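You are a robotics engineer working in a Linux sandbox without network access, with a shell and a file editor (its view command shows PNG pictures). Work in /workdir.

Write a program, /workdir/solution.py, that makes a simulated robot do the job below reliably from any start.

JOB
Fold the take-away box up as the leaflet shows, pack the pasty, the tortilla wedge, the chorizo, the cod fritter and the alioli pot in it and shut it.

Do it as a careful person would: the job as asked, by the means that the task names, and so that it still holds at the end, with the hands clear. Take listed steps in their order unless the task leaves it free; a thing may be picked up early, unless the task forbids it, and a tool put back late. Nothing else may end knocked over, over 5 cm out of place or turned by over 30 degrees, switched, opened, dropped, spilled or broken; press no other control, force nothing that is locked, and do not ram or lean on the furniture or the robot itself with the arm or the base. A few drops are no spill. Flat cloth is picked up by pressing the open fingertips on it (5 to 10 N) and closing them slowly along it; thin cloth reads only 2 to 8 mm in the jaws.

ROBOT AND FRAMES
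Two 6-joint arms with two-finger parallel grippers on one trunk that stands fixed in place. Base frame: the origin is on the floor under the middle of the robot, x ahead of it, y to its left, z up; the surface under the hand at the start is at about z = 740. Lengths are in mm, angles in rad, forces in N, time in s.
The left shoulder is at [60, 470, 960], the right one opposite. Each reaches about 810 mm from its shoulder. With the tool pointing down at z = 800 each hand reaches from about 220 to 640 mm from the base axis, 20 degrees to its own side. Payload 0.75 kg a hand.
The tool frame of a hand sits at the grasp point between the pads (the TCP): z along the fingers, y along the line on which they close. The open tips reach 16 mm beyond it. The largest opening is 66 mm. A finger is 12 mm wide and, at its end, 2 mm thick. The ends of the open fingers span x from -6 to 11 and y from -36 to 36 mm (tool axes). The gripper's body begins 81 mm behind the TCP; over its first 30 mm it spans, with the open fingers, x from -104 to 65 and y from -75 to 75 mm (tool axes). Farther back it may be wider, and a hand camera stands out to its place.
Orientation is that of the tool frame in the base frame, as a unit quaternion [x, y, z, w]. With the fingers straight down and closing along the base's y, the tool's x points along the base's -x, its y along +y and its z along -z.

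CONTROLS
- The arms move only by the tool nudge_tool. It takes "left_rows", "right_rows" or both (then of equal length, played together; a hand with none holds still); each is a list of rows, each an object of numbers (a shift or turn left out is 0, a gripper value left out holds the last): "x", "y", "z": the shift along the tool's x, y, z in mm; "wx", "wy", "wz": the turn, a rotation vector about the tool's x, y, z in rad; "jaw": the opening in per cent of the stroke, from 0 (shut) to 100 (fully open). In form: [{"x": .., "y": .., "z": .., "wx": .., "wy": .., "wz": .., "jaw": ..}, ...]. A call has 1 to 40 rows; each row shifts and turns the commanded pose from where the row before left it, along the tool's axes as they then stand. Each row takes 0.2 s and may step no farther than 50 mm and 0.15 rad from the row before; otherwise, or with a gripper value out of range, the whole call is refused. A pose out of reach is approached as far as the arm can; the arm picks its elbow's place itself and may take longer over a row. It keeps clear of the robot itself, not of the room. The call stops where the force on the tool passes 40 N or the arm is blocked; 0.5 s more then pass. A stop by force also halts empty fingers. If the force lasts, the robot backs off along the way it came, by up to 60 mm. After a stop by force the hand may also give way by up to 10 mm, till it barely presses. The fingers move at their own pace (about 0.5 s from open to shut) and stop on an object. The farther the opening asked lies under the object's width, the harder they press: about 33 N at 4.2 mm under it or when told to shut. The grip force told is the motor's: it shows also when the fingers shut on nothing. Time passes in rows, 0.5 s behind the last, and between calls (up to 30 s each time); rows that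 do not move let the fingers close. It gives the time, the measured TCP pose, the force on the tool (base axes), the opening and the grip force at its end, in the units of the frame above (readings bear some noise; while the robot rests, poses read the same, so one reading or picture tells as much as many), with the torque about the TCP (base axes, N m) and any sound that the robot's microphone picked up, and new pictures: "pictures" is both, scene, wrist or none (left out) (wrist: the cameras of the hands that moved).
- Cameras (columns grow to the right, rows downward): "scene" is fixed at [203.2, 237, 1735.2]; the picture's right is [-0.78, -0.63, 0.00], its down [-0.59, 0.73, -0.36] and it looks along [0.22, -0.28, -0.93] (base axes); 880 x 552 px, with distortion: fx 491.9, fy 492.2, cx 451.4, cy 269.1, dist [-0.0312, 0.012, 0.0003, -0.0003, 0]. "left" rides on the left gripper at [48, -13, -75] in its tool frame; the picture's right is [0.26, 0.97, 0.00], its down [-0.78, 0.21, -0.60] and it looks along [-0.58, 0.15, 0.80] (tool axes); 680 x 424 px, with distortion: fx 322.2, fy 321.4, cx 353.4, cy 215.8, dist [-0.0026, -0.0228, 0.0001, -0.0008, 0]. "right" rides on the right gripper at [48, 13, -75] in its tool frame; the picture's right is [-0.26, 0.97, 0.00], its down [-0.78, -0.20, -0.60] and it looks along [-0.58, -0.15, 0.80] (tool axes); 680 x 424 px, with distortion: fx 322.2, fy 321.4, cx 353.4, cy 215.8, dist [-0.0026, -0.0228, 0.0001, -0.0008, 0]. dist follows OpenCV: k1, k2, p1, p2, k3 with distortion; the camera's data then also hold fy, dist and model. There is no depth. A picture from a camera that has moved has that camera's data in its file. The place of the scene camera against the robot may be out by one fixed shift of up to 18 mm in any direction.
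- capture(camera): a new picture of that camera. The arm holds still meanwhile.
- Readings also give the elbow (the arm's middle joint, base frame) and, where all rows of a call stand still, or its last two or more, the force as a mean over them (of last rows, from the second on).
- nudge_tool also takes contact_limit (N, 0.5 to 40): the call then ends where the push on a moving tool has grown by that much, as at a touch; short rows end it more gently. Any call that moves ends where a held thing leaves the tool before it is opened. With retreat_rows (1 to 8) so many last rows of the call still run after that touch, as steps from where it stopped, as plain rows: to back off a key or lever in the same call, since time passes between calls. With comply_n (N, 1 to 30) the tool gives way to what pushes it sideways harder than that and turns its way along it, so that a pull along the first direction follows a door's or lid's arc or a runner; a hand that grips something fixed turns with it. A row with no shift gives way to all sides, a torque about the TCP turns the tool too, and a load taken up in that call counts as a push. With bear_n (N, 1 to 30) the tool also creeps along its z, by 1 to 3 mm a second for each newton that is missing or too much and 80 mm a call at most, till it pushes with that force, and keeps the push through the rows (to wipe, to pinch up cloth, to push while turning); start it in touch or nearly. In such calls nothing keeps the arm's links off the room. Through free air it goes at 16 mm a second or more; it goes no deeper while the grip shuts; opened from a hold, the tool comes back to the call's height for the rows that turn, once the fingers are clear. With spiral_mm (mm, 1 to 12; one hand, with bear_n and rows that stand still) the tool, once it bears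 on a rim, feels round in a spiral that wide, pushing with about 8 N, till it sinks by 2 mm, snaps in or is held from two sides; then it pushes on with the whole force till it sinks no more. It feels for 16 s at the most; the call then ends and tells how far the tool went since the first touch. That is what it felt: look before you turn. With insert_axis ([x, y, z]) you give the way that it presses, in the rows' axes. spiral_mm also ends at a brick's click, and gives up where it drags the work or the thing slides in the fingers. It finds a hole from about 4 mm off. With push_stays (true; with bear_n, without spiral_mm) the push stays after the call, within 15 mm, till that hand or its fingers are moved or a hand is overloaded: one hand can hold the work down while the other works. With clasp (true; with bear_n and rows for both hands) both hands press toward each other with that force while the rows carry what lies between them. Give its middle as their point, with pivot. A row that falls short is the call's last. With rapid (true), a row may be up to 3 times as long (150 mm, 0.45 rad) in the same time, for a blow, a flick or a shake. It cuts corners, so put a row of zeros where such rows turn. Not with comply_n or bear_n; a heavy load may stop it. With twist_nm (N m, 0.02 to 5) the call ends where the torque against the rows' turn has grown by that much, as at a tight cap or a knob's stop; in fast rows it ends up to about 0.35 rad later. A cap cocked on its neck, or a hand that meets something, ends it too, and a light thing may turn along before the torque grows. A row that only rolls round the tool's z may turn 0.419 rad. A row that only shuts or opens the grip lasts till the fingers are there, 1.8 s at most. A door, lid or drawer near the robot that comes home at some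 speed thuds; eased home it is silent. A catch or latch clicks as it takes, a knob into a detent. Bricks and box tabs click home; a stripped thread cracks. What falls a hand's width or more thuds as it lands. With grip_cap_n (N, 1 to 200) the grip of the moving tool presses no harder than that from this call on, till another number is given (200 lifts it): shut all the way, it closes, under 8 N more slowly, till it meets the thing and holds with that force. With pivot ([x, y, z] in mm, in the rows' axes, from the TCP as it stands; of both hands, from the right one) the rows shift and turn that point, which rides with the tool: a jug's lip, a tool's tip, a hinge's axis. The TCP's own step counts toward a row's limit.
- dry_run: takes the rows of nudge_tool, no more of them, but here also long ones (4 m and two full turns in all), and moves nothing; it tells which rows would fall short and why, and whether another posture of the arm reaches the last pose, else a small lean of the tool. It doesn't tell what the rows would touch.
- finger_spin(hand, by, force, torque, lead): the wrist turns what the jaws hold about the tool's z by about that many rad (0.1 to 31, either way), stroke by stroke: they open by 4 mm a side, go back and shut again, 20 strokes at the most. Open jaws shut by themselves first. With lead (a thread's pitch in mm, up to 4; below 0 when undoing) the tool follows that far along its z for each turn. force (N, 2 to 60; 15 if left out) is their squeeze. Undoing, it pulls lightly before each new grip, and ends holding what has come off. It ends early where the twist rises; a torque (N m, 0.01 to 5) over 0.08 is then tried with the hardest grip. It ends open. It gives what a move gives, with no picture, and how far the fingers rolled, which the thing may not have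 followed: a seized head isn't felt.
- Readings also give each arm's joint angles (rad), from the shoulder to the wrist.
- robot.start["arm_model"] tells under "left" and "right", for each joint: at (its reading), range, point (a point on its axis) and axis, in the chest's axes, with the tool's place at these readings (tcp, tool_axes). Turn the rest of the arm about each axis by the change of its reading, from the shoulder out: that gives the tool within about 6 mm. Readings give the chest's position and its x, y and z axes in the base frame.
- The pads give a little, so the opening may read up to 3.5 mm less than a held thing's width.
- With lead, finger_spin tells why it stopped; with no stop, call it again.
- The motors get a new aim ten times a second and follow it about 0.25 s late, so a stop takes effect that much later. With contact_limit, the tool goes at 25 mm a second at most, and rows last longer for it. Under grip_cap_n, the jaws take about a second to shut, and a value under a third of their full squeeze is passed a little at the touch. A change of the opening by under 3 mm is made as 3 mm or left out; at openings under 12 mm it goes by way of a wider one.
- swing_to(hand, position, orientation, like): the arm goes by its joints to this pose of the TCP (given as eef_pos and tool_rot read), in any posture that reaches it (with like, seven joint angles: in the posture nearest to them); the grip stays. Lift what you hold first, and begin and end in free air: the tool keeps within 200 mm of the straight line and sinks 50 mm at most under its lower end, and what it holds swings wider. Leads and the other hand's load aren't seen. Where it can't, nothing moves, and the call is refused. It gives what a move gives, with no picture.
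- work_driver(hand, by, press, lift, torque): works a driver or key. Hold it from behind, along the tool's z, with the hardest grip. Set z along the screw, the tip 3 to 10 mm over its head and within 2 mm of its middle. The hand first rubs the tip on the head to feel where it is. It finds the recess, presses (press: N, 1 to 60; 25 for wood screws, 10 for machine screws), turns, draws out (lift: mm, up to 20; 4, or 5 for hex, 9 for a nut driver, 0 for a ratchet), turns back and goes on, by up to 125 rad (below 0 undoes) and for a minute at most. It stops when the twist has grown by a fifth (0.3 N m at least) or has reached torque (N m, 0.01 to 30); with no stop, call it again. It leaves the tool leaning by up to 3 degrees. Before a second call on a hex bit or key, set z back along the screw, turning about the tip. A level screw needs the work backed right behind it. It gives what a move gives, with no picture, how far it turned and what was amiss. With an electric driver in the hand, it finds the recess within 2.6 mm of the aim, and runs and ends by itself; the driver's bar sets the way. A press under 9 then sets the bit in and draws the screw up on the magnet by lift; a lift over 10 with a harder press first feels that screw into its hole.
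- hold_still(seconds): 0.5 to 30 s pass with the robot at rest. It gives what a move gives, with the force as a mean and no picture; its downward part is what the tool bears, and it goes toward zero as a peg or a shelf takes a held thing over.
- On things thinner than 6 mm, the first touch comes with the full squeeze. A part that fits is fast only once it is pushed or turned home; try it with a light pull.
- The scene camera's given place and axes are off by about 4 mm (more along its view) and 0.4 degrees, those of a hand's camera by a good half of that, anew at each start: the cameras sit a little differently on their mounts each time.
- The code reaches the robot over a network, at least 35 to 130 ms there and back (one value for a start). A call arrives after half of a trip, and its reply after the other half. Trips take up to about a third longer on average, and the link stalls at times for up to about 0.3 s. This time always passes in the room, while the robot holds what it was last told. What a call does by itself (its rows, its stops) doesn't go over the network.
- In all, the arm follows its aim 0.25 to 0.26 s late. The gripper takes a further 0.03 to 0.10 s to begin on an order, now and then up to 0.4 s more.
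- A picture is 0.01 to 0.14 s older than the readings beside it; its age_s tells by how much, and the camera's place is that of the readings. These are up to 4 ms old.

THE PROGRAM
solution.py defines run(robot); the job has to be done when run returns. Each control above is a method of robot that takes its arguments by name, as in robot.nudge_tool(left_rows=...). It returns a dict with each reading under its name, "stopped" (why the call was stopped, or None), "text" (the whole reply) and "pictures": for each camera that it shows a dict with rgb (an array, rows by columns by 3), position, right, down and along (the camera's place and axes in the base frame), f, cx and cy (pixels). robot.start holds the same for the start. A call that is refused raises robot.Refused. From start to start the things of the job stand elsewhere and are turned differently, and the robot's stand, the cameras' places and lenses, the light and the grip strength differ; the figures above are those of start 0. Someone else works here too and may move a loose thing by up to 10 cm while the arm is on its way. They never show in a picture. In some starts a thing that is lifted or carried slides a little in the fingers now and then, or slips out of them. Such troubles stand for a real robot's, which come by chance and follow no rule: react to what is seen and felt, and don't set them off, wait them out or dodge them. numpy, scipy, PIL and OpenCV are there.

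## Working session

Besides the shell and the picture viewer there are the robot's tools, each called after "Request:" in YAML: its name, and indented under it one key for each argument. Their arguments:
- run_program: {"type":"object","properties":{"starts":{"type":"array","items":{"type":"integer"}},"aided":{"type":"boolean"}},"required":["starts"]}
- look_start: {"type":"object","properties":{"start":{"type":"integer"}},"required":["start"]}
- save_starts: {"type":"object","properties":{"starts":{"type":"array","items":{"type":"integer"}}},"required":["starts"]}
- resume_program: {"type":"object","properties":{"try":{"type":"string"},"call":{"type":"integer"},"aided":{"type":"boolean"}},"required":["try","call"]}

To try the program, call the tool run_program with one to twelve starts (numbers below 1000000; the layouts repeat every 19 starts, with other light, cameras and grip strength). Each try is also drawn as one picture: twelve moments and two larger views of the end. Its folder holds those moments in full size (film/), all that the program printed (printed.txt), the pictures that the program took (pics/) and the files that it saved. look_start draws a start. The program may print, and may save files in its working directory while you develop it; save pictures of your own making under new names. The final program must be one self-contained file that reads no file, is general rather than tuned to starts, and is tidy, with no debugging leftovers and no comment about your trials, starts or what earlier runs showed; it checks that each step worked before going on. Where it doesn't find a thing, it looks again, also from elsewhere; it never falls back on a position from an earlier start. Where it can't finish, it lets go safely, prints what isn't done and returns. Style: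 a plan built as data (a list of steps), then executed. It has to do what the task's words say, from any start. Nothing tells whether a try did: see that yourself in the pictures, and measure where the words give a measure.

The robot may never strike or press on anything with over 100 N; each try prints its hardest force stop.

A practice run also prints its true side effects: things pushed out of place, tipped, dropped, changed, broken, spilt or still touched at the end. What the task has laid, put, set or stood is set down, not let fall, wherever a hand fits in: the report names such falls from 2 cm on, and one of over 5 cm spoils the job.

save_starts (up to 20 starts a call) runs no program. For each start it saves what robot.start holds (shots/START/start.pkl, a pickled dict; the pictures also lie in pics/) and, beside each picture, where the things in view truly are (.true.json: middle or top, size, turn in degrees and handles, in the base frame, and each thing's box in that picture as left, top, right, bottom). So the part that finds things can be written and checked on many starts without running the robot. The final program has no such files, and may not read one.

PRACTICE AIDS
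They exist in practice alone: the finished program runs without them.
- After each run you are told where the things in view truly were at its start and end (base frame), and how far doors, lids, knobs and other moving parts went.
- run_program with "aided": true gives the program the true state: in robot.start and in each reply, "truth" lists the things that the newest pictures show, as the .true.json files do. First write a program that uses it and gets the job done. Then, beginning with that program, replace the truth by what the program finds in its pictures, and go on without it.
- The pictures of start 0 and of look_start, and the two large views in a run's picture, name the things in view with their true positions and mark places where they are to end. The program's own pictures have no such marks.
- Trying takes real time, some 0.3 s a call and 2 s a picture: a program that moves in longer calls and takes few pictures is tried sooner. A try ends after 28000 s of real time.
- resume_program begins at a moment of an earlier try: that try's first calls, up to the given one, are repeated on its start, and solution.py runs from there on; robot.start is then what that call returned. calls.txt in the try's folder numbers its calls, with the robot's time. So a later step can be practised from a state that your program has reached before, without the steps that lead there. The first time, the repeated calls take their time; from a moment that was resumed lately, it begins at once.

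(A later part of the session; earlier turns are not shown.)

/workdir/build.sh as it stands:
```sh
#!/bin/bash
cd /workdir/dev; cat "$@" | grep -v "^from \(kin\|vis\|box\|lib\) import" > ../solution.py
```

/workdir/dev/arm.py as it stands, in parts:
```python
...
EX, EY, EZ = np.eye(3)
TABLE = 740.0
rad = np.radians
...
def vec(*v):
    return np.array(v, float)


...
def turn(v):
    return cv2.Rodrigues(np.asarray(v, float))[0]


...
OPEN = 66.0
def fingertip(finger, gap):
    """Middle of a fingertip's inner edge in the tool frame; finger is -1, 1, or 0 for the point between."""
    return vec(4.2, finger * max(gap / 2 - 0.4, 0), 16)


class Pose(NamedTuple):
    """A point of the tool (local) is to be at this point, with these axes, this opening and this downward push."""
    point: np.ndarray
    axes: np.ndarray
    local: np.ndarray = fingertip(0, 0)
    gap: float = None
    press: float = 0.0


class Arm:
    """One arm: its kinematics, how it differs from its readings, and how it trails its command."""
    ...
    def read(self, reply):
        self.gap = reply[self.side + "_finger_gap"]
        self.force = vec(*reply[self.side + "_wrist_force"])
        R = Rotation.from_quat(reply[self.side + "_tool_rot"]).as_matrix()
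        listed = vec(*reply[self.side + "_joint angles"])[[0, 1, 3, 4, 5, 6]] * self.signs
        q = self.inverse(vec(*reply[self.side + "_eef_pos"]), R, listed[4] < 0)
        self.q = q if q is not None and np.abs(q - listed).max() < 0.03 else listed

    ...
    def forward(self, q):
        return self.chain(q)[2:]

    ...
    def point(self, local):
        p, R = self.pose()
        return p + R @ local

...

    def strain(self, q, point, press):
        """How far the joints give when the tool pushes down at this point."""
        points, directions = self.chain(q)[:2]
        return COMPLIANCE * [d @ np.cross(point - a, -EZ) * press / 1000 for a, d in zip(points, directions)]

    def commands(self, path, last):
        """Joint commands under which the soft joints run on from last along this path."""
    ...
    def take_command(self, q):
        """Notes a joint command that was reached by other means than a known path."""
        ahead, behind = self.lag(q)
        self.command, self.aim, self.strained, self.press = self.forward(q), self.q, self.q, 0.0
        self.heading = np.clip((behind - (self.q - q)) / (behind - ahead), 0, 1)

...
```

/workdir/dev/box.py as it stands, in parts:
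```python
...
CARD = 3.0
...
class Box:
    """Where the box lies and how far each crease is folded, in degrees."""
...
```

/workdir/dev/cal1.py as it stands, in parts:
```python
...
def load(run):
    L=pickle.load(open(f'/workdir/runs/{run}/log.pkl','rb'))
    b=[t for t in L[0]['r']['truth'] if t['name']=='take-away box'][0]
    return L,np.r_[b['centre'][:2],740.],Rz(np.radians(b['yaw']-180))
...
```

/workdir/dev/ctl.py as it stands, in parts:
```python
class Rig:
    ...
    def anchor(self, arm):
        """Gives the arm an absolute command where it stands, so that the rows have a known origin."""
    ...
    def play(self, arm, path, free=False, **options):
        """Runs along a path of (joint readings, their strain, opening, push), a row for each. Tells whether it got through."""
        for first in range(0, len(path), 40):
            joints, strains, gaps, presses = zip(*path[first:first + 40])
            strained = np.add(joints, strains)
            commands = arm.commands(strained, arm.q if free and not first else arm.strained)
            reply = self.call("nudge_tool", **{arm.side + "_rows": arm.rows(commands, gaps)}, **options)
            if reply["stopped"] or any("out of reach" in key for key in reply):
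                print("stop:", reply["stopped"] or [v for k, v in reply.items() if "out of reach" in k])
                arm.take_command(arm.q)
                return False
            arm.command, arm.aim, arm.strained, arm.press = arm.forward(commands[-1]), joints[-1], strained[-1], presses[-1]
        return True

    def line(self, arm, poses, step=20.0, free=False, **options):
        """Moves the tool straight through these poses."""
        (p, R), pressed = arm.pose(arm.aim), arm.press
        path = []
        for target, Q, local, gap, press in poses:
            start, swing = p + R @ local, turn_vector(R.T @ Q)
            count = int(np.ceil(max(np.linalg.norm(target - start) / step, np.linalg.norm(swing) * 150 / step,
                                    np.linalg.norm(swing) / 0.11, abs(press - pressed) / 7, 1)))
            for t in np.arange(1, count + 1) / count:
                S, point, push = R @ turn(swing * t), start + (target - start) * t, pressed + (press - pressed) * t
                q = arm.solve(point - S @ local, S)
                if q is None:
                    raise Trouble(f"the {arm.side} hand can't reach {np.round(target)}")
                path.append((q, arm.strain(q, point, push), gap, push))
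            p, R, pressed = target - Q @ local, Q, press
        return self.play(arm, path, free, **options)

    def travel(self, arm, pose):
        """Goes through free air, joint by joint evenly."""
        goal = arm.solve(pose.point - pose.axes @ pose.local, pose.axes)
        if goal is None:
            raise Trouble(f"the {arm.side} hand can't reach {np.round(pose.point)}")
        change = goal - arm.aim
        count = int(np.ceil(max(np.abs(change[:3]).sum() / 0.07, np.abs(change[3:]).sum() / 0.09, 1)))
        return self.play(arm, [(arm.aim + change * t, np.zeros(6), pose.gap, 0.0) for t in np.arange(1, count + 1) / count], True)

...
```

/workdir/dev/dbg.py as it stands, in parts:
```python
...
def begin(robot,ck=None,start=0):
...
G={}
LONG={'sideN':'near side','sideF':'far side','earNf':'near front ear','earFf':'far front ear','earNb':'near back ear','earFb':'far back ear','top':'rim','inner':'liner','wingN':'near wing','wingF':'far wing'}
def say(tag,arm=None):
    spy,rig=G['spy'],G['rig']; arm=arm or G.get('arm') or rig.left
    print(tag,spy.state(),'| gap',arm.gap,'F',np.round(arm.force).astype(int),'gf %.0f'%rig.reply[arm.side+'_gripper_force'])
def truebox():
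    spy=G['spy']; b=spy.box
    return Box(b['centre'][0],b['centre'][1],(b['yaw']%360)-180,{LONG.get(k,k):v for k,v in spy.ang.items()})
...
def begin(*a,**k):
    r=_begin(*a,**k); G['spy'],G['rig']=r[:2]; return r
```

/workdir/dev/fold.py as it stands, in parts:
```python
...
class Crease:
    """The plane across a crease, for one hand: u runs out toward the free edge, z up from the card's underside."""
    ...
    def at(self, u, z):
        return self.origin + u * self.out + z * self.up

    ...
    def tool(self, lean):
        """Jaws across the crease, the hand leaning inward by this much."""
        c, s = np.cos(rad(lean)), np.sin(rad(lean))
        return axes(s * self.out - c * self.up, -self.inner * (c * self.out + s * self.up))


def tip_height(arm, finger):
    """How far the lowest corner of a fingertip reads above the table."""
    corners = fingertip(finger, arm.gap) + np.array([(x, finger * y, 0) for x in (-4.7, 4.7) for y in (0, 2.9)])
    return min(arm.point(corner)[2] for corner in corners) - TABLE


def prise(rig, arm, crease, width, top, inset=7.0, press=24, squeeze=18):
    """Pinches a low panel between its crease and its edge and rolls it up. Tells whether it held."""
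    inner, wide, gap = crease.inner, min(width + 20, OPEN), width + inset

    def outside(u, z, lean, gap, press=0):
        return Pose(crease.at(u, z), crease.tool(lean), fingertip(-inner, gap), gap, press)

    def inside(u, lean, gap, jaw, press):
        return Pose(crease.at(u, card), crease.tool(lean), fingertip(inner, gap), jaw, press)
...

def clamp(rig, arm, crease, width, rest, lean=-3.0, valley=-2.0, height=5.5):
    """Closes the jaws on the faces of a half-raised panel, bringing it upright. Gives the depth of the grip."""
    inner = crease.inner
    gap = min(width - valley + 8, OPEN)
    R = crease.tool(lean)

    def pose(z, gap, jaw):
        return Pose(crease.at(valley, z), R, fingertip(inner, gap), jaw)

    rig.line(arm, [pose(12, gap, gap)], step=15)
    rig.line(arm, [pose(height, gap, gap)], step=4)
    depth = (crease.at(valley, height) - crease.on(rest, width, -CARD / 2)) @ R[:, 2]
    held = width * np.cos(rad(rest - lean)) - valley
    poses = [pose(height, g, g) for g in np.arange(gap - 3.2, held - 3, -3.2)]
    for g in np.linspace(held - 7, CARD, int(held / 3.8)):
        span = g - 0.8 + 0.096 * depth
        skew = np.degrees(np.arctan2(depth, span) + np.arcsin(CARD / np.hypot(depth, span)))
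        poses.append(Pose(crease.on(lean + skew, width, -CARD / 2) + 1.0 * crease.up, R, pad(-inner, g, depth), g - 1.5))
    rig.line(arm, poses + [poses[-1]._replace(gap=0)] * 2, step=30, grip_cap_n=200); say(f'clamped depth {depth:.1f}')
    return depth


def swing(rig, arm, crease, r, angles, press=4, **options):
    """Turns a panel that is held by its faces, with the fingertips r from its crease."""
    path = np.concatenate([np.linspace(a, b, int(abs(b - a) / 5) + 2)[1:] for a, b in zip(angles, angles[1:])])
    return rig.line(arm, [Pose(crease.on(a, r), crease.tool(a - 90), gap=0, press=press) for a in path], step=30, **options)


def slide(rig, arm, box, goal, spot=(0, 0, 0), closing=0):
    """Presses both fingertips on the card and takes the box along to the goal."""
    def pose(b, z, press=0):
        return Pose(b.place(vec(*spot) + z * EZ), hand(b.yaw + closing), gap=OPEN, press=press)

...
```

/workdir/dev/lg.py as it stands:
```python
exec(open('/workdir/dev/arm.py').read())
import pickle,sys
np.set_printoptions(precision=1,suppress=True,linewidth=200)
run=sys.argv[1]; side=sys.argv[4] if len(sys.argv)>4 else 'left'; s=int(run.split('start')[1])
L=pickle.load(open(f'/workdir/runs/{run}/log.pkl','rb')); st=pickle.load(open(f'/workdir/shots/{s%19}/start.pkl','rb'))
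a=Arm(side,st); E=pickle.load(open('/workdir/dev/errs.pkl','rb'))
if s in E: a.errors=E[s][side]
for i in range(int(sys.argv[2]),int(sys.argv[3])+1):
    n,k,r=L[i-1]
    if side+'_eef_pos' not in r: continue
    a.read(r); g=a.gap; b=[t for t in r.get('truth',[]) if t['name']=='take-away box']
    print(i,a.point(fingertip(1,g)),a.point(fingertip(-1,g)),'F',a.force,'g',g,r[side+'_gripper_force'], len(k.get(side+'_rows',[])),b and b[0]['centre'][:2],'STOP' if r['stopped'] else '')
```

```bash
cd /workdir/dev
python3 - <<'EOF'
s=open('fold.py').read()
a=s.index('def prise('); b=s.index('def clamp(')
s=s[:a]+'''def prise(rig, arm, crease, width, top, slack=4.5, press=24, squeeze=12):
    """Pinches a low panel between its crease and its edge and rolls it up. Tells whether it held."""
    inner, gap, card = crease.inner, min(width + 20, OPEN), CARD
    u = width + slack + 0.8 - gap

    def pose(u, z, lean, gap, jaw=None, press=0):
        return Pose(crease.at(u, z), crease.tool(lean), fingertip(inner, gap), jaw, press)

    def across(finger=inner):
        return (arm.point(fingertip(finger, arm.gap)) - crease.origin) @ crease.out

    rig.travel(arm, pose(u, 50, -6, gap, gap))
    rig.line(arm, [pose(u, 13, -6, gap)], step=12, grip_cap_n=200)
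    rig.line(arm, [pose(u, 5.5, -6, gap), pose(u, 6.8, -6, gap, press=14)], step=3)
    table = tip_height(arm, -inner)
    rig.line(arm, [pose(u, CARD, lean, gap, None, 16) for lean in (-3, 0)], step=5)
    card = tip_height(arm, inner)
    level = -np.degrees((card - table + 0.5) / gap)
    rig.line(arm, [pose(u, card, level - 1.5, gap, None, 10), pose(u, card, level, gap, None, press)], step=5); a=f'{across():.0f} {across(-inner):.0f} F{arm.force[2]:.0f}'
    rig.line(arm, [pose(u, card, level, gap, 0, press)] * 5, grip_cap_n=squeeze)
    held = arm.gap; say(f'lev {table:.1f} {card:.1f} | {a} | pinch u {across():.1f} {across(-inner):.1f} h {tip_height(arm,-inner)-table:.1f} {tip_height(arm,inner)-card:.1f}')
    u += (gap - held) / 2
    leans = level + np.r_[1.5, 3, 5, np.linspace(5, top, int(top / 3))[1:]]
    rig.line(arm, [pose(u, card, lean, held, 0, press - max(lean - 20, 0) / 3) for lean in leans]); say(f'  rolled u {across():.1f}')
    ok = arm.gap > width - 6
    back = level + (top * 0.45 if ok else top)
    held = arm.gap
    if ok and top > 30:
        rig.line(arm, [pose(u, card, back, held, None, 8)], step=15)
    rig.line(arm, [pose(u, card, back, g, g, 4) for g in np.linspace(held, gap, 4)[1:]], grip_cap_n=200)
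    rig.line(arm, [pose(u, 10, back, gap), pose(u, 50, 0, gap)], step=15); say('  up')
    return ok


'''+s[b:]
open('fold.py','w').write(s)
EOF
../build.sh arm.py ctl.py box.py fold.py dbg.py e3.py
```

```text
(no output)
```

Request:
run_program:
  starts: [0]
  aided: true

```text
start 0: the program ran to its end; ended at 95 s after 42 calls; force stops 0; side effects: none; picture: runs/027_start0/film.png
truly, at the start (base frame, mm): take-away box middle [458.0, 229.0, 741.0], turned 180.0 degrees; pasty middle [328.0, -305.0, 754.0], turned -86.0 degrees; take-away box inside top [458.0, 227.0, 743.0], turned 180.0 degrees; tortilla wedge middle [390.0, -305.0, 757.0], turned -90.0 degrees; chorizo middle [452.0, -305.0, 756.0], turned -96.0 degrees; cod fritter middle [510.0, -305.0, 758.0], turned -82.0 degrees; alioli pot middle [572.0, -305.0, 759.0], turned -90.0 degrees; black order tray middle [450.0, -305.0, 746.0], turned -90.0 degrees; take-away box right back ear middle [338.0, 104.0, 741.0], turned to 0.0 degrees (shut 90.0, open 0.0); take-away box right lid wing middle [347.0, -20.0, 741.0], turned to 0.0 degrees (shut 90.0, open 0.0); take-away box lid flap middle [458.0, -133.0, 741.0], turned to 0.0 degrees (shut 90.0, open 0.0); take-away box back wall middle [458.0, 103.0, 741.0], turned to -0.0 degrees (shut 90.0, open 0.0); take-away box lid middle [458.0, -17.0, 741.0], turned to 0.0 degrees (shut 90.0, open 0.0); take-away box right side middle [338.0, 229.0, 741.0], turned to 0.0 degrees (shut 90.0, open 0.0); take-away box left lid wing middle [569.0, -21.0, 741.0], turned to 0.0 degrees (shut 90.0, open 0.0); take-away box left back ear middle [578.0, 104.0, 741.0], turned to 0.0 degrees (shut 90.0, open 0.0)
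truly, at the end (base frame, mm): take-away box middle [419.0, 255.0, 742.0], turned -177.0 degrees; pasty middle [328.0, -305.0, 754.0], turned -86.0 degrees; take-away box inside top [419.0, 254.0, 743.0], turned -177.0 degrees; tortilla wedge middle [390.0, -305.0, 757.0], turned -90.0 degrees; chorizo middle [452.0, -305.0, 756.0], turned -96.0 degrees; cod fritter middle [510.0, -305.0, 758.0], turned -82.0 degrees; alioli pot middle [572.0, -305.0, 759.0], turned -90.0 degrees; take-away box right side middle [299.0, 249.0, 742.0], turned to 0.1 degrees (shut 90.0, open 0.0); take-away box right back ear middle [305.0, 124.0, 742.0], turned to 0.1 degrees (shut 90.0, open 0.0); take-away box back wall middle [425.0, 130.0, 742.0], turned to 0.0 degrees (shut 90.0, open 0.0); take-away box right front ear middle [293.0, 377.0, 742.0], turned to 0.1 degrees (shut 90.0, open 0.0); take-away box front wall middle [413.0, 381.0, 742.0], turned to 0.1 degrees (shut 90.0, open 0.0); take-away box right lid wing middle [320.0, 1.0, 742.0], turned to 0.0 degrees (shut 90.0, open 0.0); take-away box wall top middle [412.0, 408.0, 742.0], turned to 0.0 degrees (shut 90.0, open 0.0); take-away box lid middle [431.0, 9.0, 741.0], turned to -0.0 degrees (shut 90.0, open 0.0); take-away box left side middle [540.0, 261.0, 742.0], turned to 0.0 degrees (shut 90.0, open 0.0)
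truly, parts that move: take-away box right back ear turns from 90 (shut) to 0 (open) degrees: 0 at the start, 0 to 0.1 on the way, 0.1 at the end; take-away box right lid wing turns from 90 (shut) to 0 (open) degrees: 0 at the start, 0 to 0 on the way, 0 at the end; take-away box lid flap turns from 90 (shut) to 0 (open) degrees: 0 at the start, 0 to 0 on the way, 0 at the end; take-away box back wall turns from 90 (shut) to 0 (open) degrees: -0 at the start, -0 to -0 on the way, 0 at the end; take-away box lid turns from 90 (shut) to 0 (open) degrees: 0 at the start, 0 to 0 on the way, -0 at the end; take-away box right side turns from 90 (shut) to 0 (open) degrees: 0 at the start, 0 to 0.2 on the way, 0.1 at the end; take-away box left lid wing turns from 90 (shut) to 0 (open) degrees: 0 at the start, 0 to 0 on the way, 0 at the end; take-away box left back ear turns from 90 (shut) to 0 (open) degrees: 0 at the start, 0 to 0 on the way, 0 at the end
slid #6 box [429, 256, 742] y-178 t0  | gap 66.1 F [ 0  1 -6] gf 0
lev 0.2 3.3 | -12 53 F24 | pinch u -9.5 49.9 h -0.2 -0.1 #12 box [427, 256, 741] y-178 t0  | gap 60.2 F [-4  2 27] gf 10
  rolled u -6.5 #13 box [424, 257, 741] y-178 t0  | gap 44.5 F [ 0  0 17] gf 0
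  up #15 box [427, 256, 742] y-178 t0  | gap 66.1 F [ 6 -5 -5] gf 0
lev 0.1 3.4 | -12 53 F25 | pinch u -10.2 48.8 h -0.1 -0.1 #21 box [426, 256, 741] y-178 t0  | gap 59.9 F [-1  1 26] gf 10
  rolled u -3.0 #22 box [420, 257, 741] y-178 t0  | gap 35.3 F [ 5 -3 14] gf 0
  up #24 box [424, 256, 742] y-178 t0  | gap 65.8 F [ 7 -6 -3] gf 0
lev -0.0 3.5 | -12 52 F24 | pinch u -7.3 50.3 h -0.0 -0.3 #30 box [421, 256, 741] y-178 t0  | gap 58.5 F [-2  0 28] gf 10
  rolled u -0.8 #31 box [416, 257, 741] y-178 t0  | gap 33.6 F [ 4  0 15] gf 0
  up #33 box [419, 256, 742] y-177 t0  | gap 66.1 F [ 6 -6 -3] gf 0
lev -0.1 3.4 | -11 53 F25 | pinch u -5.6 49.6 h 0.4 -0.0 #39 box [417, 255, 741] y-178 t0  | gap 56.0 F [-2  1 27] gf 10
  rolled u -2.7 #40 box [415, 256, 741] y-177 t0  | gap 39.5 F [ 2  1 16] gf 0
  up #42 box [419, 255, 742] y-177 t0  | gap 65.5 F [ 6 -6 -4] gf 0
prise
```

```bash
cd /workdir/dev; cat > e5.py <<'EOF'
def probe(rig,arm,name,inner,width,inset,squeeze,press,dl=2):
    crease=Crease(truebox(),name,inner,(0,-30,0)); gap=min(width+inset+5,OPEN); u=-inset; spy=G['spy']; key={v:k for k,v in LONG.items()}.get(name,name)
    def pose(u, z, lean, gap, jaw=None, press=0): return Pose(crease.at(u, z), crease.tool(lean), fingertip(inner, gap), jaw, press)
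    def across(finger=inner): return (arm.point(fingertip(finger, arm.gap)) - crease.origin) @ crease.out
    rig.travel(arm, pose(u, 50, -6, gap, gap))
    rig.line(arm, [pose(u, 13, -6, gap)], step=12, grip_cap_n=200)
    rig.line(arm, [pose(u, 5, -6, gap), pose(u, 6.5, -6, gap, press=14)], step=3)
    table = tip_height(arm, -inner)
    rig.line(arm, [pose(u, CARD, lean, gap, None, 16) for lean in (-3, 0)], step=5)
    card = tip_height(arm, inner); level = -np.degrees((card - table + 0.4) / gap)
    rig.line(arm, [pose(u, card, level - 1.5, gap, None, 10), pose(u, card, level, gap, None, press)], step=5)
    rig.line(arm, [pose(u, card, level, gap, 0, press)] * 5, grip_cap_n=squeeze)
    held=arm.gap; u+=(gap-held)/2; print(name,inset,squeeze,press,'held',held,f'u {across():.1f}'); out=[]
    for l in np.arange(dl,40,dl):
        rig.line(arm,[pose(u,card,level+l,held,0,press)])
        th=spy.ang.get(key,0); tip=arm.point(fingertip(-inner,arm.gap))[2]-TABLE-table
        out.append(f'{th:.1f}/{tip-width*np.sin(rad(th))-1.5*(1-np.cos(rad(th))):.1f}/{arm.gap:.0f}/{arm.force[2]:.0f}')
        if arm.gap<width-6: break
    print(' '.join(out))
    rig.line(arm, [pose(u, card, level+l, g, g, 4) for g in np.linspace(arm.gap, gap, 4)[1:]], grip_cap_n=200)
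    rig.line(arm, [pose(u, 10, level+l, gap), pose(u, 50, 0, gap)], step=15); say('  up')
def run(robot):
    spy,rig,_=begin(robot); L=rig.left
    try:
        rig.anchor(L)
        slide(rig,L,truebox(),Box(420,265,0))
        probe(rig,L,'near side',1,48,12,8,22)
        probe(rig,L,'near side',1,48,12,12,22)
        probe(rig,L,'near side',1,48,5,16,24)
        probe(rig,L,'far side',-1,48,12,12,24)
        probe(rig,L,'far side',-1,48,12,15,26)
    except Trouble as e: print(e)
    finally: pickle.dump(spy.log,open('log.pkl','wb'))
EOF
../build.sh arm.py ctl.py box.py fold.py dbg.py e5.py
```

```text
(no output)
```

Request:
run_program:
  starts: [0]
  aided: true

```text
start 0: the program ran to its end; ended at 142 s after 80 calls; force stops 0; side effects: none; picture: runs/028_start0/film.png
truly, at the start (base frame, mm): take-away box middle [458.0, 229.0, 741.0], turned 180.0 degrees; pasty middle [328.0, -305.0, 754.0], turned -86.0 degrees; take-away box inside top [458.0, 227.0, 743.0], turned 180.0 degrees; tortilla wedge middle [390.0, -305.0, 757.0], turned -90.0 degrees; chorizo middle [452.0, -305.0, 756.0], turned -96.0 degrees; cod fritter middle [510.0, -305.0, 758.0], turned -82.0 degrees; alioli pot middle [572.0, -305.0, 759.0], turned -90.0 degrees; black order tray middle [450.0, -305.0, 746.0], turned -90.0 degrees; take-away box right back ear middle [338.0, 104.0, 741.0], turned to 0.0 degrees (shut 90.0, open 0.0); take-away box right lid wing middle [347.0, -20.0, 741.0], turned to 0.0 degrees (shut 90.0, open 0.0); take-away box lid flap middle [458.0, -133.0, 741.0], turned to 0.0 degrees (shut 90.0, open 0.0); take-away box back wall middle [458.0, 103.0, 741.0], turned to -0.0 degrees (shut 90.0, open 0.0); take-away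 box lid middle [458.0, -17.0, 741.0], turned to 0.0 degrees (shut 90.0, open 0.0); take-away box right side middle [338.0, 229.0, 741.0], turned to 0.0 degrees (shut 90.0, open 0.0); take-away box left lid wing middle [569.0, -21.0, 741.0], turned to 0.0 degrees (shut 90.0, open 0.0); take-away box left back ear middle [578.0, 104.0, 741.0], turned to 0.0 degrees (shut 90.0, open 0.0)
truly, at the end (base frame, mm): take-away box middle [411.0, 253.0, 742.0], turned -177.0 degrees; pasty middle [328.0, -305.0, 754.0], turned -86.0 degrees; take-away box inside top [411.0, 252.0, 743.0], turned -177.0 degrees; tortilla wedge middle [390.0, -305.0, 757.0], turned -90.0 degrees; chorizo middle [452.0, -305.0, 756.0], turned -96.0 degrees; cod fritter middle [510.0, -305.0, 758.0], turned -82.0 degrees; alioli pot middle [572.0, -305.0, 759.0], turned -90.0 degrees; take-away box left side middle [532.0, 259.0, 742.0], turned to 0.0 degrees (shut 90.0, open 0.0); take-away box left back ear middle [537.0, 134.0, 742.0], turned to 0.1 degrees (shut 90.0, open 0.0); take-away box back wall middle [417.0, 128.0, 742.0], turned to 0.0 degrees (shut 90.0, open 0.0); take-away box left front ear middle [526.0, 386.0, 742.0], turned to 0.0 degrees (shut 90.0, open 0.0); take-away box front wall middle [405.0, 379.0, 742.0], turned to 0.0 degrees (shut 90.0, open 0.0); take-away box left lid wing middle [533.0, 9.0, 742.0], turned to 0.0 degrees (shut 90.0, open 0.0); take-away box wall top middle [404.0, 406.0, 742.0], turned to -0.0 degrees (shut 90.0, open 0.0); box leaflet middle [738.0, 71.0, 873.0], turned -93.0 degrees; take-away box inner wall middle [403.0, 433.0, 742.0], turned to -0.0 degrees (shut 90.0, open 0.0)
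truly, parts that move: take-away box right back ear turns from 90 (shut) to 0 (open) degrees: 0 at the start, 0 to 0 on the way, 0 at the end; take-away box right lid wing turns from 90 (shut) to 0 (open) degrees: 0 at the start, 0 to 0 on the way, 0 at the end; take-away box lid flap turns from 90 (shut) to 0 (open) degrees: 0 at the start, 0 to 0 on the way, 0 at the end; take-away box back wall turns from 90 (shut) to 0 (open) degrees: -0 at the start, -0 to -0 on the way, 0 at the end; take-away box lid turns from 90 (shut) to 0 (open) degrees: 0 at the start, 0 to 0 on the way, -0 at the end; take-away box right side turns from 90 (shut) to 0 (open) degrees: 0 at the start, 0 to 15.6 on the way, 0.5 at the end; take-away box left lid wing turns from 90 (shut) to 0 (open) degrees: 0 at the start, 0 to 0 on the way, 0 at the end; take-away box left back ear turns from 90 (shut) to 0 (open) degrees: 0 at the start, 0 to 0.1 on the way, 0.1 at the end
near side 12 8 22 held 59.9 u -11.3
2.4/0.3/60/20 4.9/0.3/60/20 6.2/1.2/60/20 0.5/6.8/48/16 0.5/7.1/38/15
  up #19 box [423, 256, 742] y-178 t0  | gap 64.7 F [ 6 -6 -3] gf 0
near side 12 12 22 held 57.4 u -7.2
2.8/-0.2/57/24 5.2/-0.2/57/23 7.6/-0.2/57/23 10.2/-0.3/57/24 12.6/-0.3/57/23 14.5/-0.0/57/21 0.0/11.7/44/16 0.0/10.8/34/14
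  up #35 box [415, 257, 742] y-178 t0  | gap 64.7 F [ 7 -7 -2] gf 0
near side 5 16 24 held 49.0 u -0.5
2.0/-0.0/49/22 4.2/0.1/49/22 6.0/0.1/49/22 8.1/0.1/49/21 10.4/0.1/49/21 12.0/-0.0/49/20 14.2/0.1/48/22 15.6/0.6/48/22 0.5/9.1/24/13
  up #52 box [414, 257, 742] y-178 t0  | gap 58.2 F [ 6 -6 -3] gf 0
far side 12 12 24 held 52.6 u -2.4
2.2/0.3/52/10 4.3/0.3/52/12 6.7/0.4/52/10 8.5/0.2/52/11 10.9/0.5/52/11 0.0/9.3/43/15 0.0/8.2/30/12
  up #67 box [414, 255, 742] y-178 t0  | gap 65.2 F [-12   5   2] gf 0
far side 12 15 26 held 55.2 u -5.1
2.3/0.3/55/12 4.1/0.3/53/11 6.6/0.3/53/13 8.6/0.5/52/13 0.0/5.5/22/17
  up #80 box [411, 253, 742] y-177 t0  | gap 65.2 F [-11   5   1] gf 0
```

```bash
cd /workdir/dev
python3 - <<'EOF'
s=open('arm.py').read()
s=s.replace('''"""A point of the tool (local) is to be at this point, with these axes, this opening and this downward push."""''','''"""A point of the tool (local) is to be at this point, with these axes and this opening, and to push so hard."""''')
s=s.replace("    press: float = 0.0\n","    push: np.ndarray = np.zeros(3)\n")
s=s.replace('''    def strain(self, q, point, press):
        """How far the joints give when the tool pushes down at this point."""''','''    def strain(self, q, point, push):
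        """How far the joints give when the tool pushes at this point."""''').replace("np.cross(point - a, -EZ) * press / 1000","np.cross(point - a, push) / 1000")
s=s.replace("self.strained, self.press = self.forward(q), self.q, self.q, 0.0","self.strained, self.push = self.forward(q), self.q, self.q, np.zeros(3)")
open('arm.py','w').write(s)
s=open('ctl.py').read()
s=s.replace("gaps, presses =","gaps, pushes =").replace("arm.press = arm.forward(commands[-1]), joints[-1], strained[-1], presses[-1]","arm.push = arm.forward(commands[-1]), joints[-1], strained[-1], pushes[-1]")
s=s.replace("(p, R), pressed = arm.pose(arm.aim), arm.press","(p, R), before = arm.pose(arm.aim), arm.push").replace("local, gap, press in poses","local, gap, push in poses")
s=s.replace("abs(press - pressed) / 7","np.linalg.norm(push - before) / 7").replace("S, point, push = R @ turn(swing * t), start + (target - start) * t, pressed + (press - pressed) * t","S, point, force = R @ turn(swing * t), start + (target - start) * t, before + (push - before) * t")
s=s.replace("arm.strain(q, point, push), gap, push))","arm.strain(q, point, force), gap, force))").replace("p, R, pressed = target - Q @ local, Q, press","p, R, before = target - Q @ local, Q, push").replace("pose.gap, 0.0)","pose.gap, np.zeros(3))")
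open('ctl.py','w').write(s)
s=open('fold.py').read()
s=s.replace("gap=0, press=press)","gap=0, push=-press * EZ)").replace("gap=OPEN, press=press)","gap=OPEN, push=-press * EZ)")
open('fold.py','w').write(s)
s=open('e5.py').read()
s=s.replace("squeeze,press,dl=2)","squeeze,press,shove,dl=3)").replace("jaw=None, press=0): return Pose(crease.at(u, z), crease.tool(lean), fingertip(inner, gap), jaw, press)","jaw=None, press=0,shove=0): return Pose(crease.at(u, z), crease.tool(lean), fingertip(inner, gap), jaw, -press*EZ-shove*crease.out)")
s=s.replace("* 5, grip_cap_n=squeeze)","* 5, grip_cap_n=12)")
s=s.replace("print(name,inset,squeeze,press,'held',held,f'u {across():.1f}'); out=[]","print(name,inset,squeeze,press,shove,'held',held,f'u {across():.1f}'); out=[]\n    rig.line(arm,[pose(u,card,level+1.5,held,0,press,shove)]); rig.line(arm,[pose(u,card,level+1.5,held,0,press,shove)],grip_cap_n=squeeze); say(f' u {across():.1f}')")
s=s.replace("held,0,press)])\n        th","held,0,press,shove)])\n        th").replace("np.arange(dl,40,dl)","np.arange(4,36,dl)")
s=s[:s.index("        probe(rig")]+'''        probe(rig,L,'near side',1,48,12,12,22,10)
        probe(rig,L,'far side',-1,48,12,16,24,12)
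        probe(rig,L,'near side',1,48,12,16,22,12)
        probe(rig,L,'far side',-1,48,12,12,22,10)
    except Trouble as e: print(e)
    finally: pickle.dump(spy.log,open('log.pkl','wb'))
'''
open('e5.py','w').write(s)
EOF
../build.sh arm.py ctl.py box.py fold.py dbg.py e5.py
```

```text
(no output)
```

Request:
run_program:
  starts: [0]
  aided: true

```text
start 0: the program ran to its end; ended at 139 s after 74 calls; force stops 0; side effects: none; picture: runs/029_start0/film.png
truly, at the start (base frame, mm): take-away box middle [458.0, 229.0, 741.0], turned 180.0 degrees; pasty middle [328.0, -305.0, 754.0], turned -86.0 degrees; take-away box inside top [458.0, 227.0, 743.0], turned 180.0 degrees; tortilla wedge middle [390.0, -305.0, 757.0], turned -90.0 degrees; chorizo middle [452.0, -305.0, 756.0], turned -96.0 degrees; cod fritter middle [510.0, -305.0, 758.0], turned -82.0 degrees; alioli pot middle [572.0, -305.0, 759.0], turned -90.0 degrees; black order tray middle [450.0, -305.0, 746.0], turned -90.0 degrees; take-away box right back ear middle [338.0, 104.0, 741.0], turned to 0.0 degrees (shut 90.0, open 0.0); take-away box right lid wing middle [347.0, -20.0, 741.0], turned to 0.0 degrees (shut 90.0, open 0.0); take-away box lid flap middle [458.0, -133.0, 741.0], turned to 0.0 degrees (shut 90.0, open 0.0); take-away box back wall middle [458.0, 103.0, 741.0], turned to -0.0 degrees (shut 90.0, open 0.0); take-away box lid middle [458.0, -17.0, 741.0], turned to 0.0 degrees (shut 90.0, open 0.0); take-away box right side middle [338.0, 229.0, 741.0], turned to 0.0 degrees (shut 90.0, open 0.0); take-away box left lid wing middle [569.0, -21.0, 741.0], turned to 0.0 degrees (shut 90.0, open 0.0); take-away box left back ear middle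 [578.0, 104.0, 741.0], turned to 0.0 degrees (shut 90.0, open 0.0)
truly, at the end (base frame, mm): take-away box middle [436.0, 249.0, 742.0], turned -179.0 degrees; pasty middle [328.0, -305.0, 754.0], turned -86.0 degrees; take-away box inside top [436.0, 248.0, 743.0], turned -179.0 degrees; tortilla wedge middle [390.0, -305.0, 757.0], turned -90.0 degrees; chorizo middle [452.0, -305.0, 756.0], turned -96.0 degrees; cod fritter middle [510.0, -305.0, 758.0], turned -82.0 degrees; alioli pot middle [572.0, -305.0, 759.0], turned -90.0 degrees; take-away box left side middle [557.0, 253.0, 742.0], turned to 0.1 degrees (shut 90.0, open 0.0); take-away box left back ear middle [560.0, 127.0, 742.0], turned to 0.0 degrees (shut 90.0, open 0.0); take-away box back wall middle [439.0, 124.0, 742.0], turned to 0.0 degrees (shut 90.0, open 0.0); take-away box left front ear middle [553.0, 380.0, 742.0], turned to 0.1 degrees (shut 90.0, open 0.0); take-away box front wall middle [433.0, 375.0, 742.0], turned to 0.1 degrees (shut 90.0, open 0.0); box leaflet middle [738.0, 71.0, 873.0], turned -93.0 degrees; take-away box left lid wing middle [553.0, 3.0, 742.0], turned to 0.0 degrees (shut 90.0, open 0.0); take-away box wall top middle [432.0, 403.0, 742.0], turned to 0.0 degrees (shut 90.0, open 0.0); take-away box inner wall middle [431.0, 429.0, 742.0], turned to 0.0 degrees (shut 90.0, open 0.0)
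truly, parts that move: take-away box right back ear turns from 90 (shut) to 0 (open) degrees: 0 at the start, 0 to 0 on the way, 0 at the end; take-away box right lid wing turns from 90 (shut) to 0 (open) degrees: 0 at the start, 0 to 0 on the way, 0 at the end; take-away box lid flap turns from 90 (shut) to 0 (open) degrees: 0 at the start, 0 to 0 on the way, 0 at the end; take-away box back wall turns from 90 (shut) to 0 (open) degrees: -0 at the start, -0 to -0 on the way, 0 at the end; take-away box lid turns from 90 (shut) to 0 (open) degrees: 0 at the start, 0 to 0 on the way, -0 at the end; take-away box right side turns from 90 (shut) to 0 (open) degrees: 0 at the start, 0 to 37.7 on the way, 13 at the end; take-away box left lid wing turns from 90 (shut) to 0 (open) degrees: 0 at the start, 0 to 0 on the way, 0 at the end; take-away box left back ear turns from 90 (shut) to 0 (open) degrees: 0 at the start, 0 to 0 on the way, 0 at the end
near side 12 12 22 10 held 59.4 u -9.9
 u -10.2 #14 box [429, 255, 741] y-178 t0  | gap 59.1 F [-7  0 20] gf 10
4.8/0.1/59/23 8.5/0.1/59/22 12.3/-0.1/59/20 16.1/0.0/58/22 19.1/0.2/58/21 3.5/10.5/38/10
  up #22 box [431, 254, 742] y-178 t0 sideN=4 | gap 65.0 F [ 6 -6 -4] gf 0
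far side 12 16 24 12 held 56.0 u -6.0
 u -7.9 #30 box [430, 254, 741] y-178 t0 sideN=4 | gap 54.3 F [14 -4 16] gf 16
3.5/0.4/54/15 5.5/1.5/51/16 9.0/1.4/51/17 11.9/1.4/51/16 0.2/7.0/21/21
  up #37 box [429, 251, 742] y-178 t0 sideN=4? | gap 65.5 F [-12   7   1] gf 0
near side 12 16 22 12 held 56.8 u -6.6
 u -5.7 #45 box [439, 252, 741] y-179 t0 sideN=6 | gap 44.5 F [-7  2 11] gf 14
8.5/-3.4/44/22 11.5/-3.3/44/19 14.1/-3.6/44/19 17.2/-3.5/44/16 20.1/-3.4/44/18 23.0/-3.6/44/18 25.9/-3.2/44/16 29.0/-3.5/44/17 31.9/-3.2/44/18 34.8/-3.3/44/16 37.7/-3.2/44/16
  up #58 box [441, 251, 742] y-179 t0 sideN=13 | gap 65.0 F [ 6 -6 -4] gf 0
far side 12 12 22 10 held 52.6 u -4.0
 u -6.8 #66 box [437, 251, 741] y-178 t0 sideN=13 | gap 50.7 F [15 -4 13] gf 9
3.1/0.8/50/13 6.4/0.5/50/13 9.7/0.7/49/13 12.7/0.7/49/14 15.3/1.1/49/14 0.1/10.9/31/20
  up #74 box [436, 249, 742] y-179 t0 sideN=13? | gap 65.5 F [-13   6   2] gf 0
```

```bash
cd /workdir; cat > /tmp/a.py <<'EOF'
exec(open('dev/arm.py').read())
import pickle,sys
np.set_printoptions(precision=2,suppress=True,linewidth=200)
st=pickle.load(open('shots/0/start.pkl','rb'))
a=Arm('left',st); a.errors=pickle.load(open('dev/errs.pkl','rb'))[0]['left']
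for run,idx,f in (('028_start0',range(25,34),1),('029_start0',list(range(14,21))+list(range(45,57,2)),1),('029_start0',range(66,73),-1),('019_start0',[26],1)):
  L=pickle.load(open(f'runs/{run}/log.pkl','rb'))
  for i in idx:
    n,k,r=L[i-1]; a.read(r); g=a.gap; th=[t['now'] for t in r['truth'] if t['name'].endswith('right side' if f>0 else 'left side')]
    tip=a.point(fingertip(f,g)); p,R=a.pose(); M=vec(*r['left_moment'])+np.cross((p-tip)/1000,a.force)
    print(i,th,a.force.round(0),'M about inner tip',M)
  print()
EOF
python3 /tmp/a.py
```

```text
25 [0.5] [-5.  4. 24.] M about inner tip [-0.19 -0.13 -0.02]
26 [2.8] [-5.  4. 24.] M about inner tip [-0.03 -0.15 -0.11]
27 [5.2] [-7.  4. 23.] M about inner tip [-0.01 -0.24 -0.09]
28 [7.6] [-4.  4. 23.] M about inner tip [ 0.   -0.19 -0.13]
29 [10.2] [-7.  5. 24.] M about inner tip [-0.21 -0.49 -0.13]
30 [12.6] [-3.  2. 23.] M about inner tip [ 0.05 -0.31 -0.07]
31 [14.5] [-5.  4. 21.] M about inner tip [-0.1  -0.56 -0.16]
32 [0.0] [-0.  2. 16.] M about inner tip [-0.06 -0.2  -0.13]
33 [0.0] [ 1.  1. 14.] M about inner tip [-0.13 -0.23 -0.07]

14 [1.7] [-7. -0. 20.] M about inner tip [0.3  0.14 0.09]
15 [4.8] [-10.   5.  23.] M about inner tip [-0.21 -0.3  -0.14]
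16 [8.5] [-9.  4. 22.] M about inner tip [ 0.05 -0.22 -0.13]
17 [12.3] [-10.   5.  20.] M about inner tip [-0.24 -0.47 -0.07]
18 [16.1] [-10.   4.  22.] M about inner tip [-0.09 -0.44 -0.13]
19 [19.1] [-10.   4.  21.] M about inner tip [-0.06 -0.47 -0.12]
20 [3.5] [-1. -2. 10.] M about inner tip [ 0.02  0.08 -0.04]
45 [6.2] [-7.  2. 11.] M about inner tip [-0.   -0.23 -0.16]
47 [11.5] [-10.   5.  19.] M about inner tip [ 0.01 -0.39 -0.2 ]
49 [17.2] [-9.  3. 16.] M about inner tip [ 0.04 -0.53 -0.06]
51 [23.0] [-10.   4.  18.] M about inner tip [-0.02 -0.57 -0.17]
53 [29.0] [-10.   4.  17.] M about inner tip [-0.06 -0.56 -0.11]
55 [34.8] [-9.  3. 16.] M about inner tip [ 0.04 -0.56 -0.09]

66 [0.9] [15. -4. 13.] M about inner tip [ 0.14  0.33 -0.12]
67 [3.1] [13. -4. 13.] M about inner tip [-0.01  0.47  0.04]
68 [6.4] [13. -4. 13.] M about inner tip [ 0.05  0.54 -0.05]
69 [9.7] [14. -5. 13.] M about inner tip [ 0.12  0.61 -0.07]
70 [12.7] [12. -3. 14.] M about inner tip [ 0.02  0.62 -0.02]
71 [15.3] [13. -3. 14.] M about inner tip [ 0.23  0.64 -0.  ]
72 [0.1] [-2.  3. 20.] M about inner tip [-0.01  0.16  0.05]

26 [136.0] [-10.   5.   4.] M about inner tip [ 0.01 -0.56 -0.03]
```

```bash
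cd /workdir/dev
cat > e5.py <<'EOF'
def probe(rig,arm,name,inner,width,inset,squeeze,press,drag,top=26):
    crease=Crease(truebox(),name,inner,(0,-30,0)); gap=min(width+inset+5,OPEN); u=-inset; spy=G['spy']; key={v:k for k,v in LONG.items()}.get(name,name)
    def pose(u, z, lean, gap, jaw=None, press=0): return Pose(crease.at(u, z), crease.tool(lean), fingertip(inner, gap), jaw, -press*EZ)
    def across(finger=inner): return (arm.point(fingertip(finger, arm.gap)) - crease.origin) @ crease.out
    def st():
        th=spy.ang.get(key,0); tip=arm.point(fingertip(-inner,arm.gap))[2]-TABLE-table
        return f'th {th:.1f} h {tip-width*np.sin(rad(th))-1.5*(1-np.cos(rad(th))):.1f} u {across():.1f}'
    rig.travel(arm, pose(u, 50, -6, gap, gap))
    rig.line(arm, [pose(u, 13, -6, gap)], step=12, grip_cap_n=200)
    rig.line(arm, [pose(u, 5, -6, gap), pose(u, 6.5, -6, gap, press=14)], step=3)
    table = tip_height(arm, -inner)
    rig.line(arm, [pose(u, CARD, lean, gap, None, 16) for lean in (-3, 0)], step=5)
    card = tip_height(arm, inner); level = -np.degrees((card - table + 0.6) / gap)
    rig.line(arm, [pose(u, card, level - 1.5, gap, None, 10)]+[pose(u, card, level, gap, None, 20)]*3, step=5,bear_n=press); say(f'{name} S{squeeze} P{press} d{drag} '+st())
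    if 'txt' not in G: G['txt']=1; print([l for l in rig.reply['text'].split('\n') if not l.startswith(('left_','right_','chest','t:','truth'))][:3],[k for k in rig.reply if not k.startswith(('left','right'))])
    rig.line(arm, [pose(u, card, level, gap, 0, 20)] * 5, grip_cap_n=squeeze); say(' pinch '+st())
    held=arm.gap; u+=(gap-held)/2
    rig.line(arm,[pose(u-drag*t,card,level,held,None,20) for t in (.15,.3,.45,.5)]+[pose(u-drag*(.5+.5*l/top),card,level+l,held,None,20) for l in (1,2.5,4.5)],bear_n=press); say(' start '+st())
    rig.line(arm,[pose(u-drag*(.5+.5*l/top),card,level+l,held,None,20) for l in np.linspace(7,top,8)],bear_n=press); say(' top   '+st())
    u-=drag; l=top
    rig.line(arm, [pose(u, card, level+l, g, g, 4) for g in np.linspace(arm.gap, gap, 4)[1:]], grip_cap_n=200)
    rig.line(arm, [pose(u, 25, level+l, gap), pose(u, 65, 0, gap)], step=15); off=arm.pose()[0]-arm.pose(arm.aim)[0]; rig.anchor(arm); say(f'  up {off}')
def run(robot):
    spy,rig,_=begin(robot); L=rig.left
    try:
        rig.anchor(L)
        slide(rig,L,truebox(),Box(415,265,0))
        probe(rig,L,'near side',1,48,12,13,22,16)
        probe(rig,L,'far side',-1,48,12,13,22,24)
    except Trouble as e: print(e)
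    finally: pickle.dump(spy.log,open('log.pkl','wb'))
EOF
../build.sh arm.py ctl.py box.py fold.py dbg.py e5.py
```

```text
(no output)
```

Request:
run_program:
  starts: [0]
  aided: true

```text
start 0: the program ran to its end; ended at 68 s after 28 calls; force stops 0; side effects: none; picture: runs/030_start0/film.png
truly, at the start (base frame, mm): take-away box middle [458.0, 229.0, 741.0], turned 180.0 degrees; pasty middle [328.0, -305.0, 754.0], turned -86.0 degrees; take-away box inside top [458.0, 227.0, 743.0], turned 180.0 degrees; tortilla wedge middle [390.0, -305.0, 757.0], turned -90.0 degrees; chorizo middle [452.0, -305.0, 756.0], turned -96.0 degrees; cod fritter middle [510.0, -305.0, 758.0], turned -82.0 degrees; alioli pot middle [572.0, -305.0, 759.0], turned -90.0 degrees; black order tray middle [450.0, -305.0, 746.0], turned -90.0 degrees; take-away box right back ear middle [338.0, 104.0, 741.0], turned to 0.0 degrees (shut 90.0, open 0.0); take-away box right lid wing middle [347.0, -20.0, 741.0], turned to 0.0 degrees (shut 90.0, open 0.0); take-away box lid flap middle [458.0, -133.0, 741.0], turned to 0.0 degrees (shut 90.0, open 0.0); take-away box back wall middle [458.0, 103.0, 741.0], turned to -0.0 degrees (shut 90.0, open 0.0); take-away box lid middle [458.0, -17.0, 741.0], turned to 0.0 degrees (shut 90.0, open 0.0); take-away box right side middle [338.0, 229.0, 741.0], turned to 0.0 degrees (shut 90.0, open 0.0); take-away box left lid wing middle [569.0, -21.0, 741.0], turned to 0.0 degrees (shut 90.0, open 0.0); take-away box left back ear middle [578.0, 104.0, 741.0], turned to 0.0 degrees (shut 90.0, open 0.0)
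truly, at the end (base frame, mm): take-away box middle [420.0, 253.0, 742.0], turned -177.0 degrees; pasty middle [328.0, -305.0, 754.0], turned -86.0 degrees; take-away box inside top [421.0, 252.0, 743.0], turned -177.0 degrees; tortilla wedge middle [390.0, -305.0, 757.0], turned -90.0 degrees; chorizo middle [452.0, -305.0, 756.0], turned -96.0 degrees; cod fritter middle [510.0, -305.0, 758.0], turned -82.0 degrees; alioli pot middle [572.0, -305.0, 759.0], turned -90.0 degrees; take-away box left side middle [541.0, 260.0, 742.0], turned to 1.3 degrees (shut 90.0, open 0.0); take-away box left back ear middle [548.0, 135.0, 742.0], turned to 0.1 degrees (shut 90.0, open 0.0); take-away box back wall middle [427.0, 128.0, 741.0], turned to -0.0 degrees (shut 90.0, open 0.0); take-away box left front ear middle [534.0, 387.0, 742.0], turned to 0.0 degrees (shut 90.0, open 0.0); take-away box front wall middle [413.0, 379.0, 742.0], turned to 0.3 degrees (shut 90.0, open 0.0); take-away box left lid wing middle [545.0, 10.0, 742.0], turned to 0.0 degrees (shut 90.0, open 0.0); take-away box wall top middle [412.0, 406.0, 742.0], turned to -0.0 degrees (shut 90.0, open 0.0); take-away box right side middle [300.0, 247.0, 746.0], turned to 11.2 degrees (shut 90.0, open 0.0); take-away box lid middle [434.0, 7.0, 741.0], turned to 0.0 degrees (shut 90.0, open 0.0)
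truly, parts that move: take-away box right back ear turns from 90 (shut) to 0 (open) degrees: 0 at the start, 0 to 0 on the way, 0 at the end; take-away box right lid wing turns from 90 (shut) to 0 (open) degrees: 0 at the start, 0 to 0 on the way, 0 at the end; take-away box lid flap turns from 90 (shut) to 0 (open) degrees: 0 at the start, 0 to 0 on the way, 0 at the end; take-away box back wall turns from 90 (shut) to 0 (open) degrees: -0 at the start, -0 to 0.1 on the way, -0 at the end; take-away box lid turns from 90 (shut) to 0 (open) degrees: 0 at the start, -0.1 to 0 on the way, 0 at the end; take-away box right side turns from 90 (shut) to 0 (open) degrees: 0 at the start, 0 to 34.3 on the way, 11.2 at the end; take-away box left lid wing turns from 90 (shut) to 0 (open) degrees: 0 at the start, 0 to 0 on the way, 0 at the end; take-away box left back ear turns from 90 (shut) to 0 (open) degrees: 0 at the start, 0 to 0.1 on the way, 0.1 at the end
near side S13 P22 d16 th 0.0 h -0.2 u -12.5 #11 box [425, 257, 741] y-178 t0  | gap 65.5 F [-2  2 21] gf 0
["left joints allow a turn about the tool's z of: [2.269, -3.665]"] ['stopped', 'text', 't', 'chest position', 'chest axes', 'truth', 'pictures']
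 pinch th 0.2 h -0.2 u -10.5 #12 box [424, 257, 741] y-178 t0  | gap 59.9 F [-3  2 22] gf 11
 start th 6.5 h -0.1 u -10.8 #13 box [424, 257, 741] y-178 t0 sideN=6 | gap 59.6 F [-11   8  28] gf 14
 top   th 34.3 h -0.6 u -11.8 #14 box [425, 256, 741] y-178 t0 sideN=34 | gap 57.1 F [-15   9  30] gf 11
  up [ 0.2 -0.4 -1.1] #17 box [434, 254, 741] y-178 t0 sideN=11 | gap 65.5 F [-2  2 -1] gf 0
far side S13 P22 d24 th 0.0 h -0.2 u -9.9 #22 box [435, 254, 742] y-178 t0 sideN=11 | gap 63.6 F [-4  1 23] gf 0
 pinch th 0.1 h 0.2 u -7.0 #23 box [437, 254, 741] y-178 t0 sideN=11 | gap 57.4 F [-4  2 21] gf 12
 start th 7.3 h 0.3 u -7.7 #24 box [435, 254, 741] y-178 t0 sideN=11 sideF=7 | gap 56.0 F [13 -6 24] gf 12
 top   th 1.3 h 11.3 u -6.5 #25 box [436, 254, 741] y-178 t0 sideN=11 | gap 22.1 F [ 0  0 28] gf 0
  up [ -0.5   1.2 -23.9] #28 box [420, 253, 742] y-177 t0 sideN=11 | gap 65.0 F [10 -4 -2] gf 0
```

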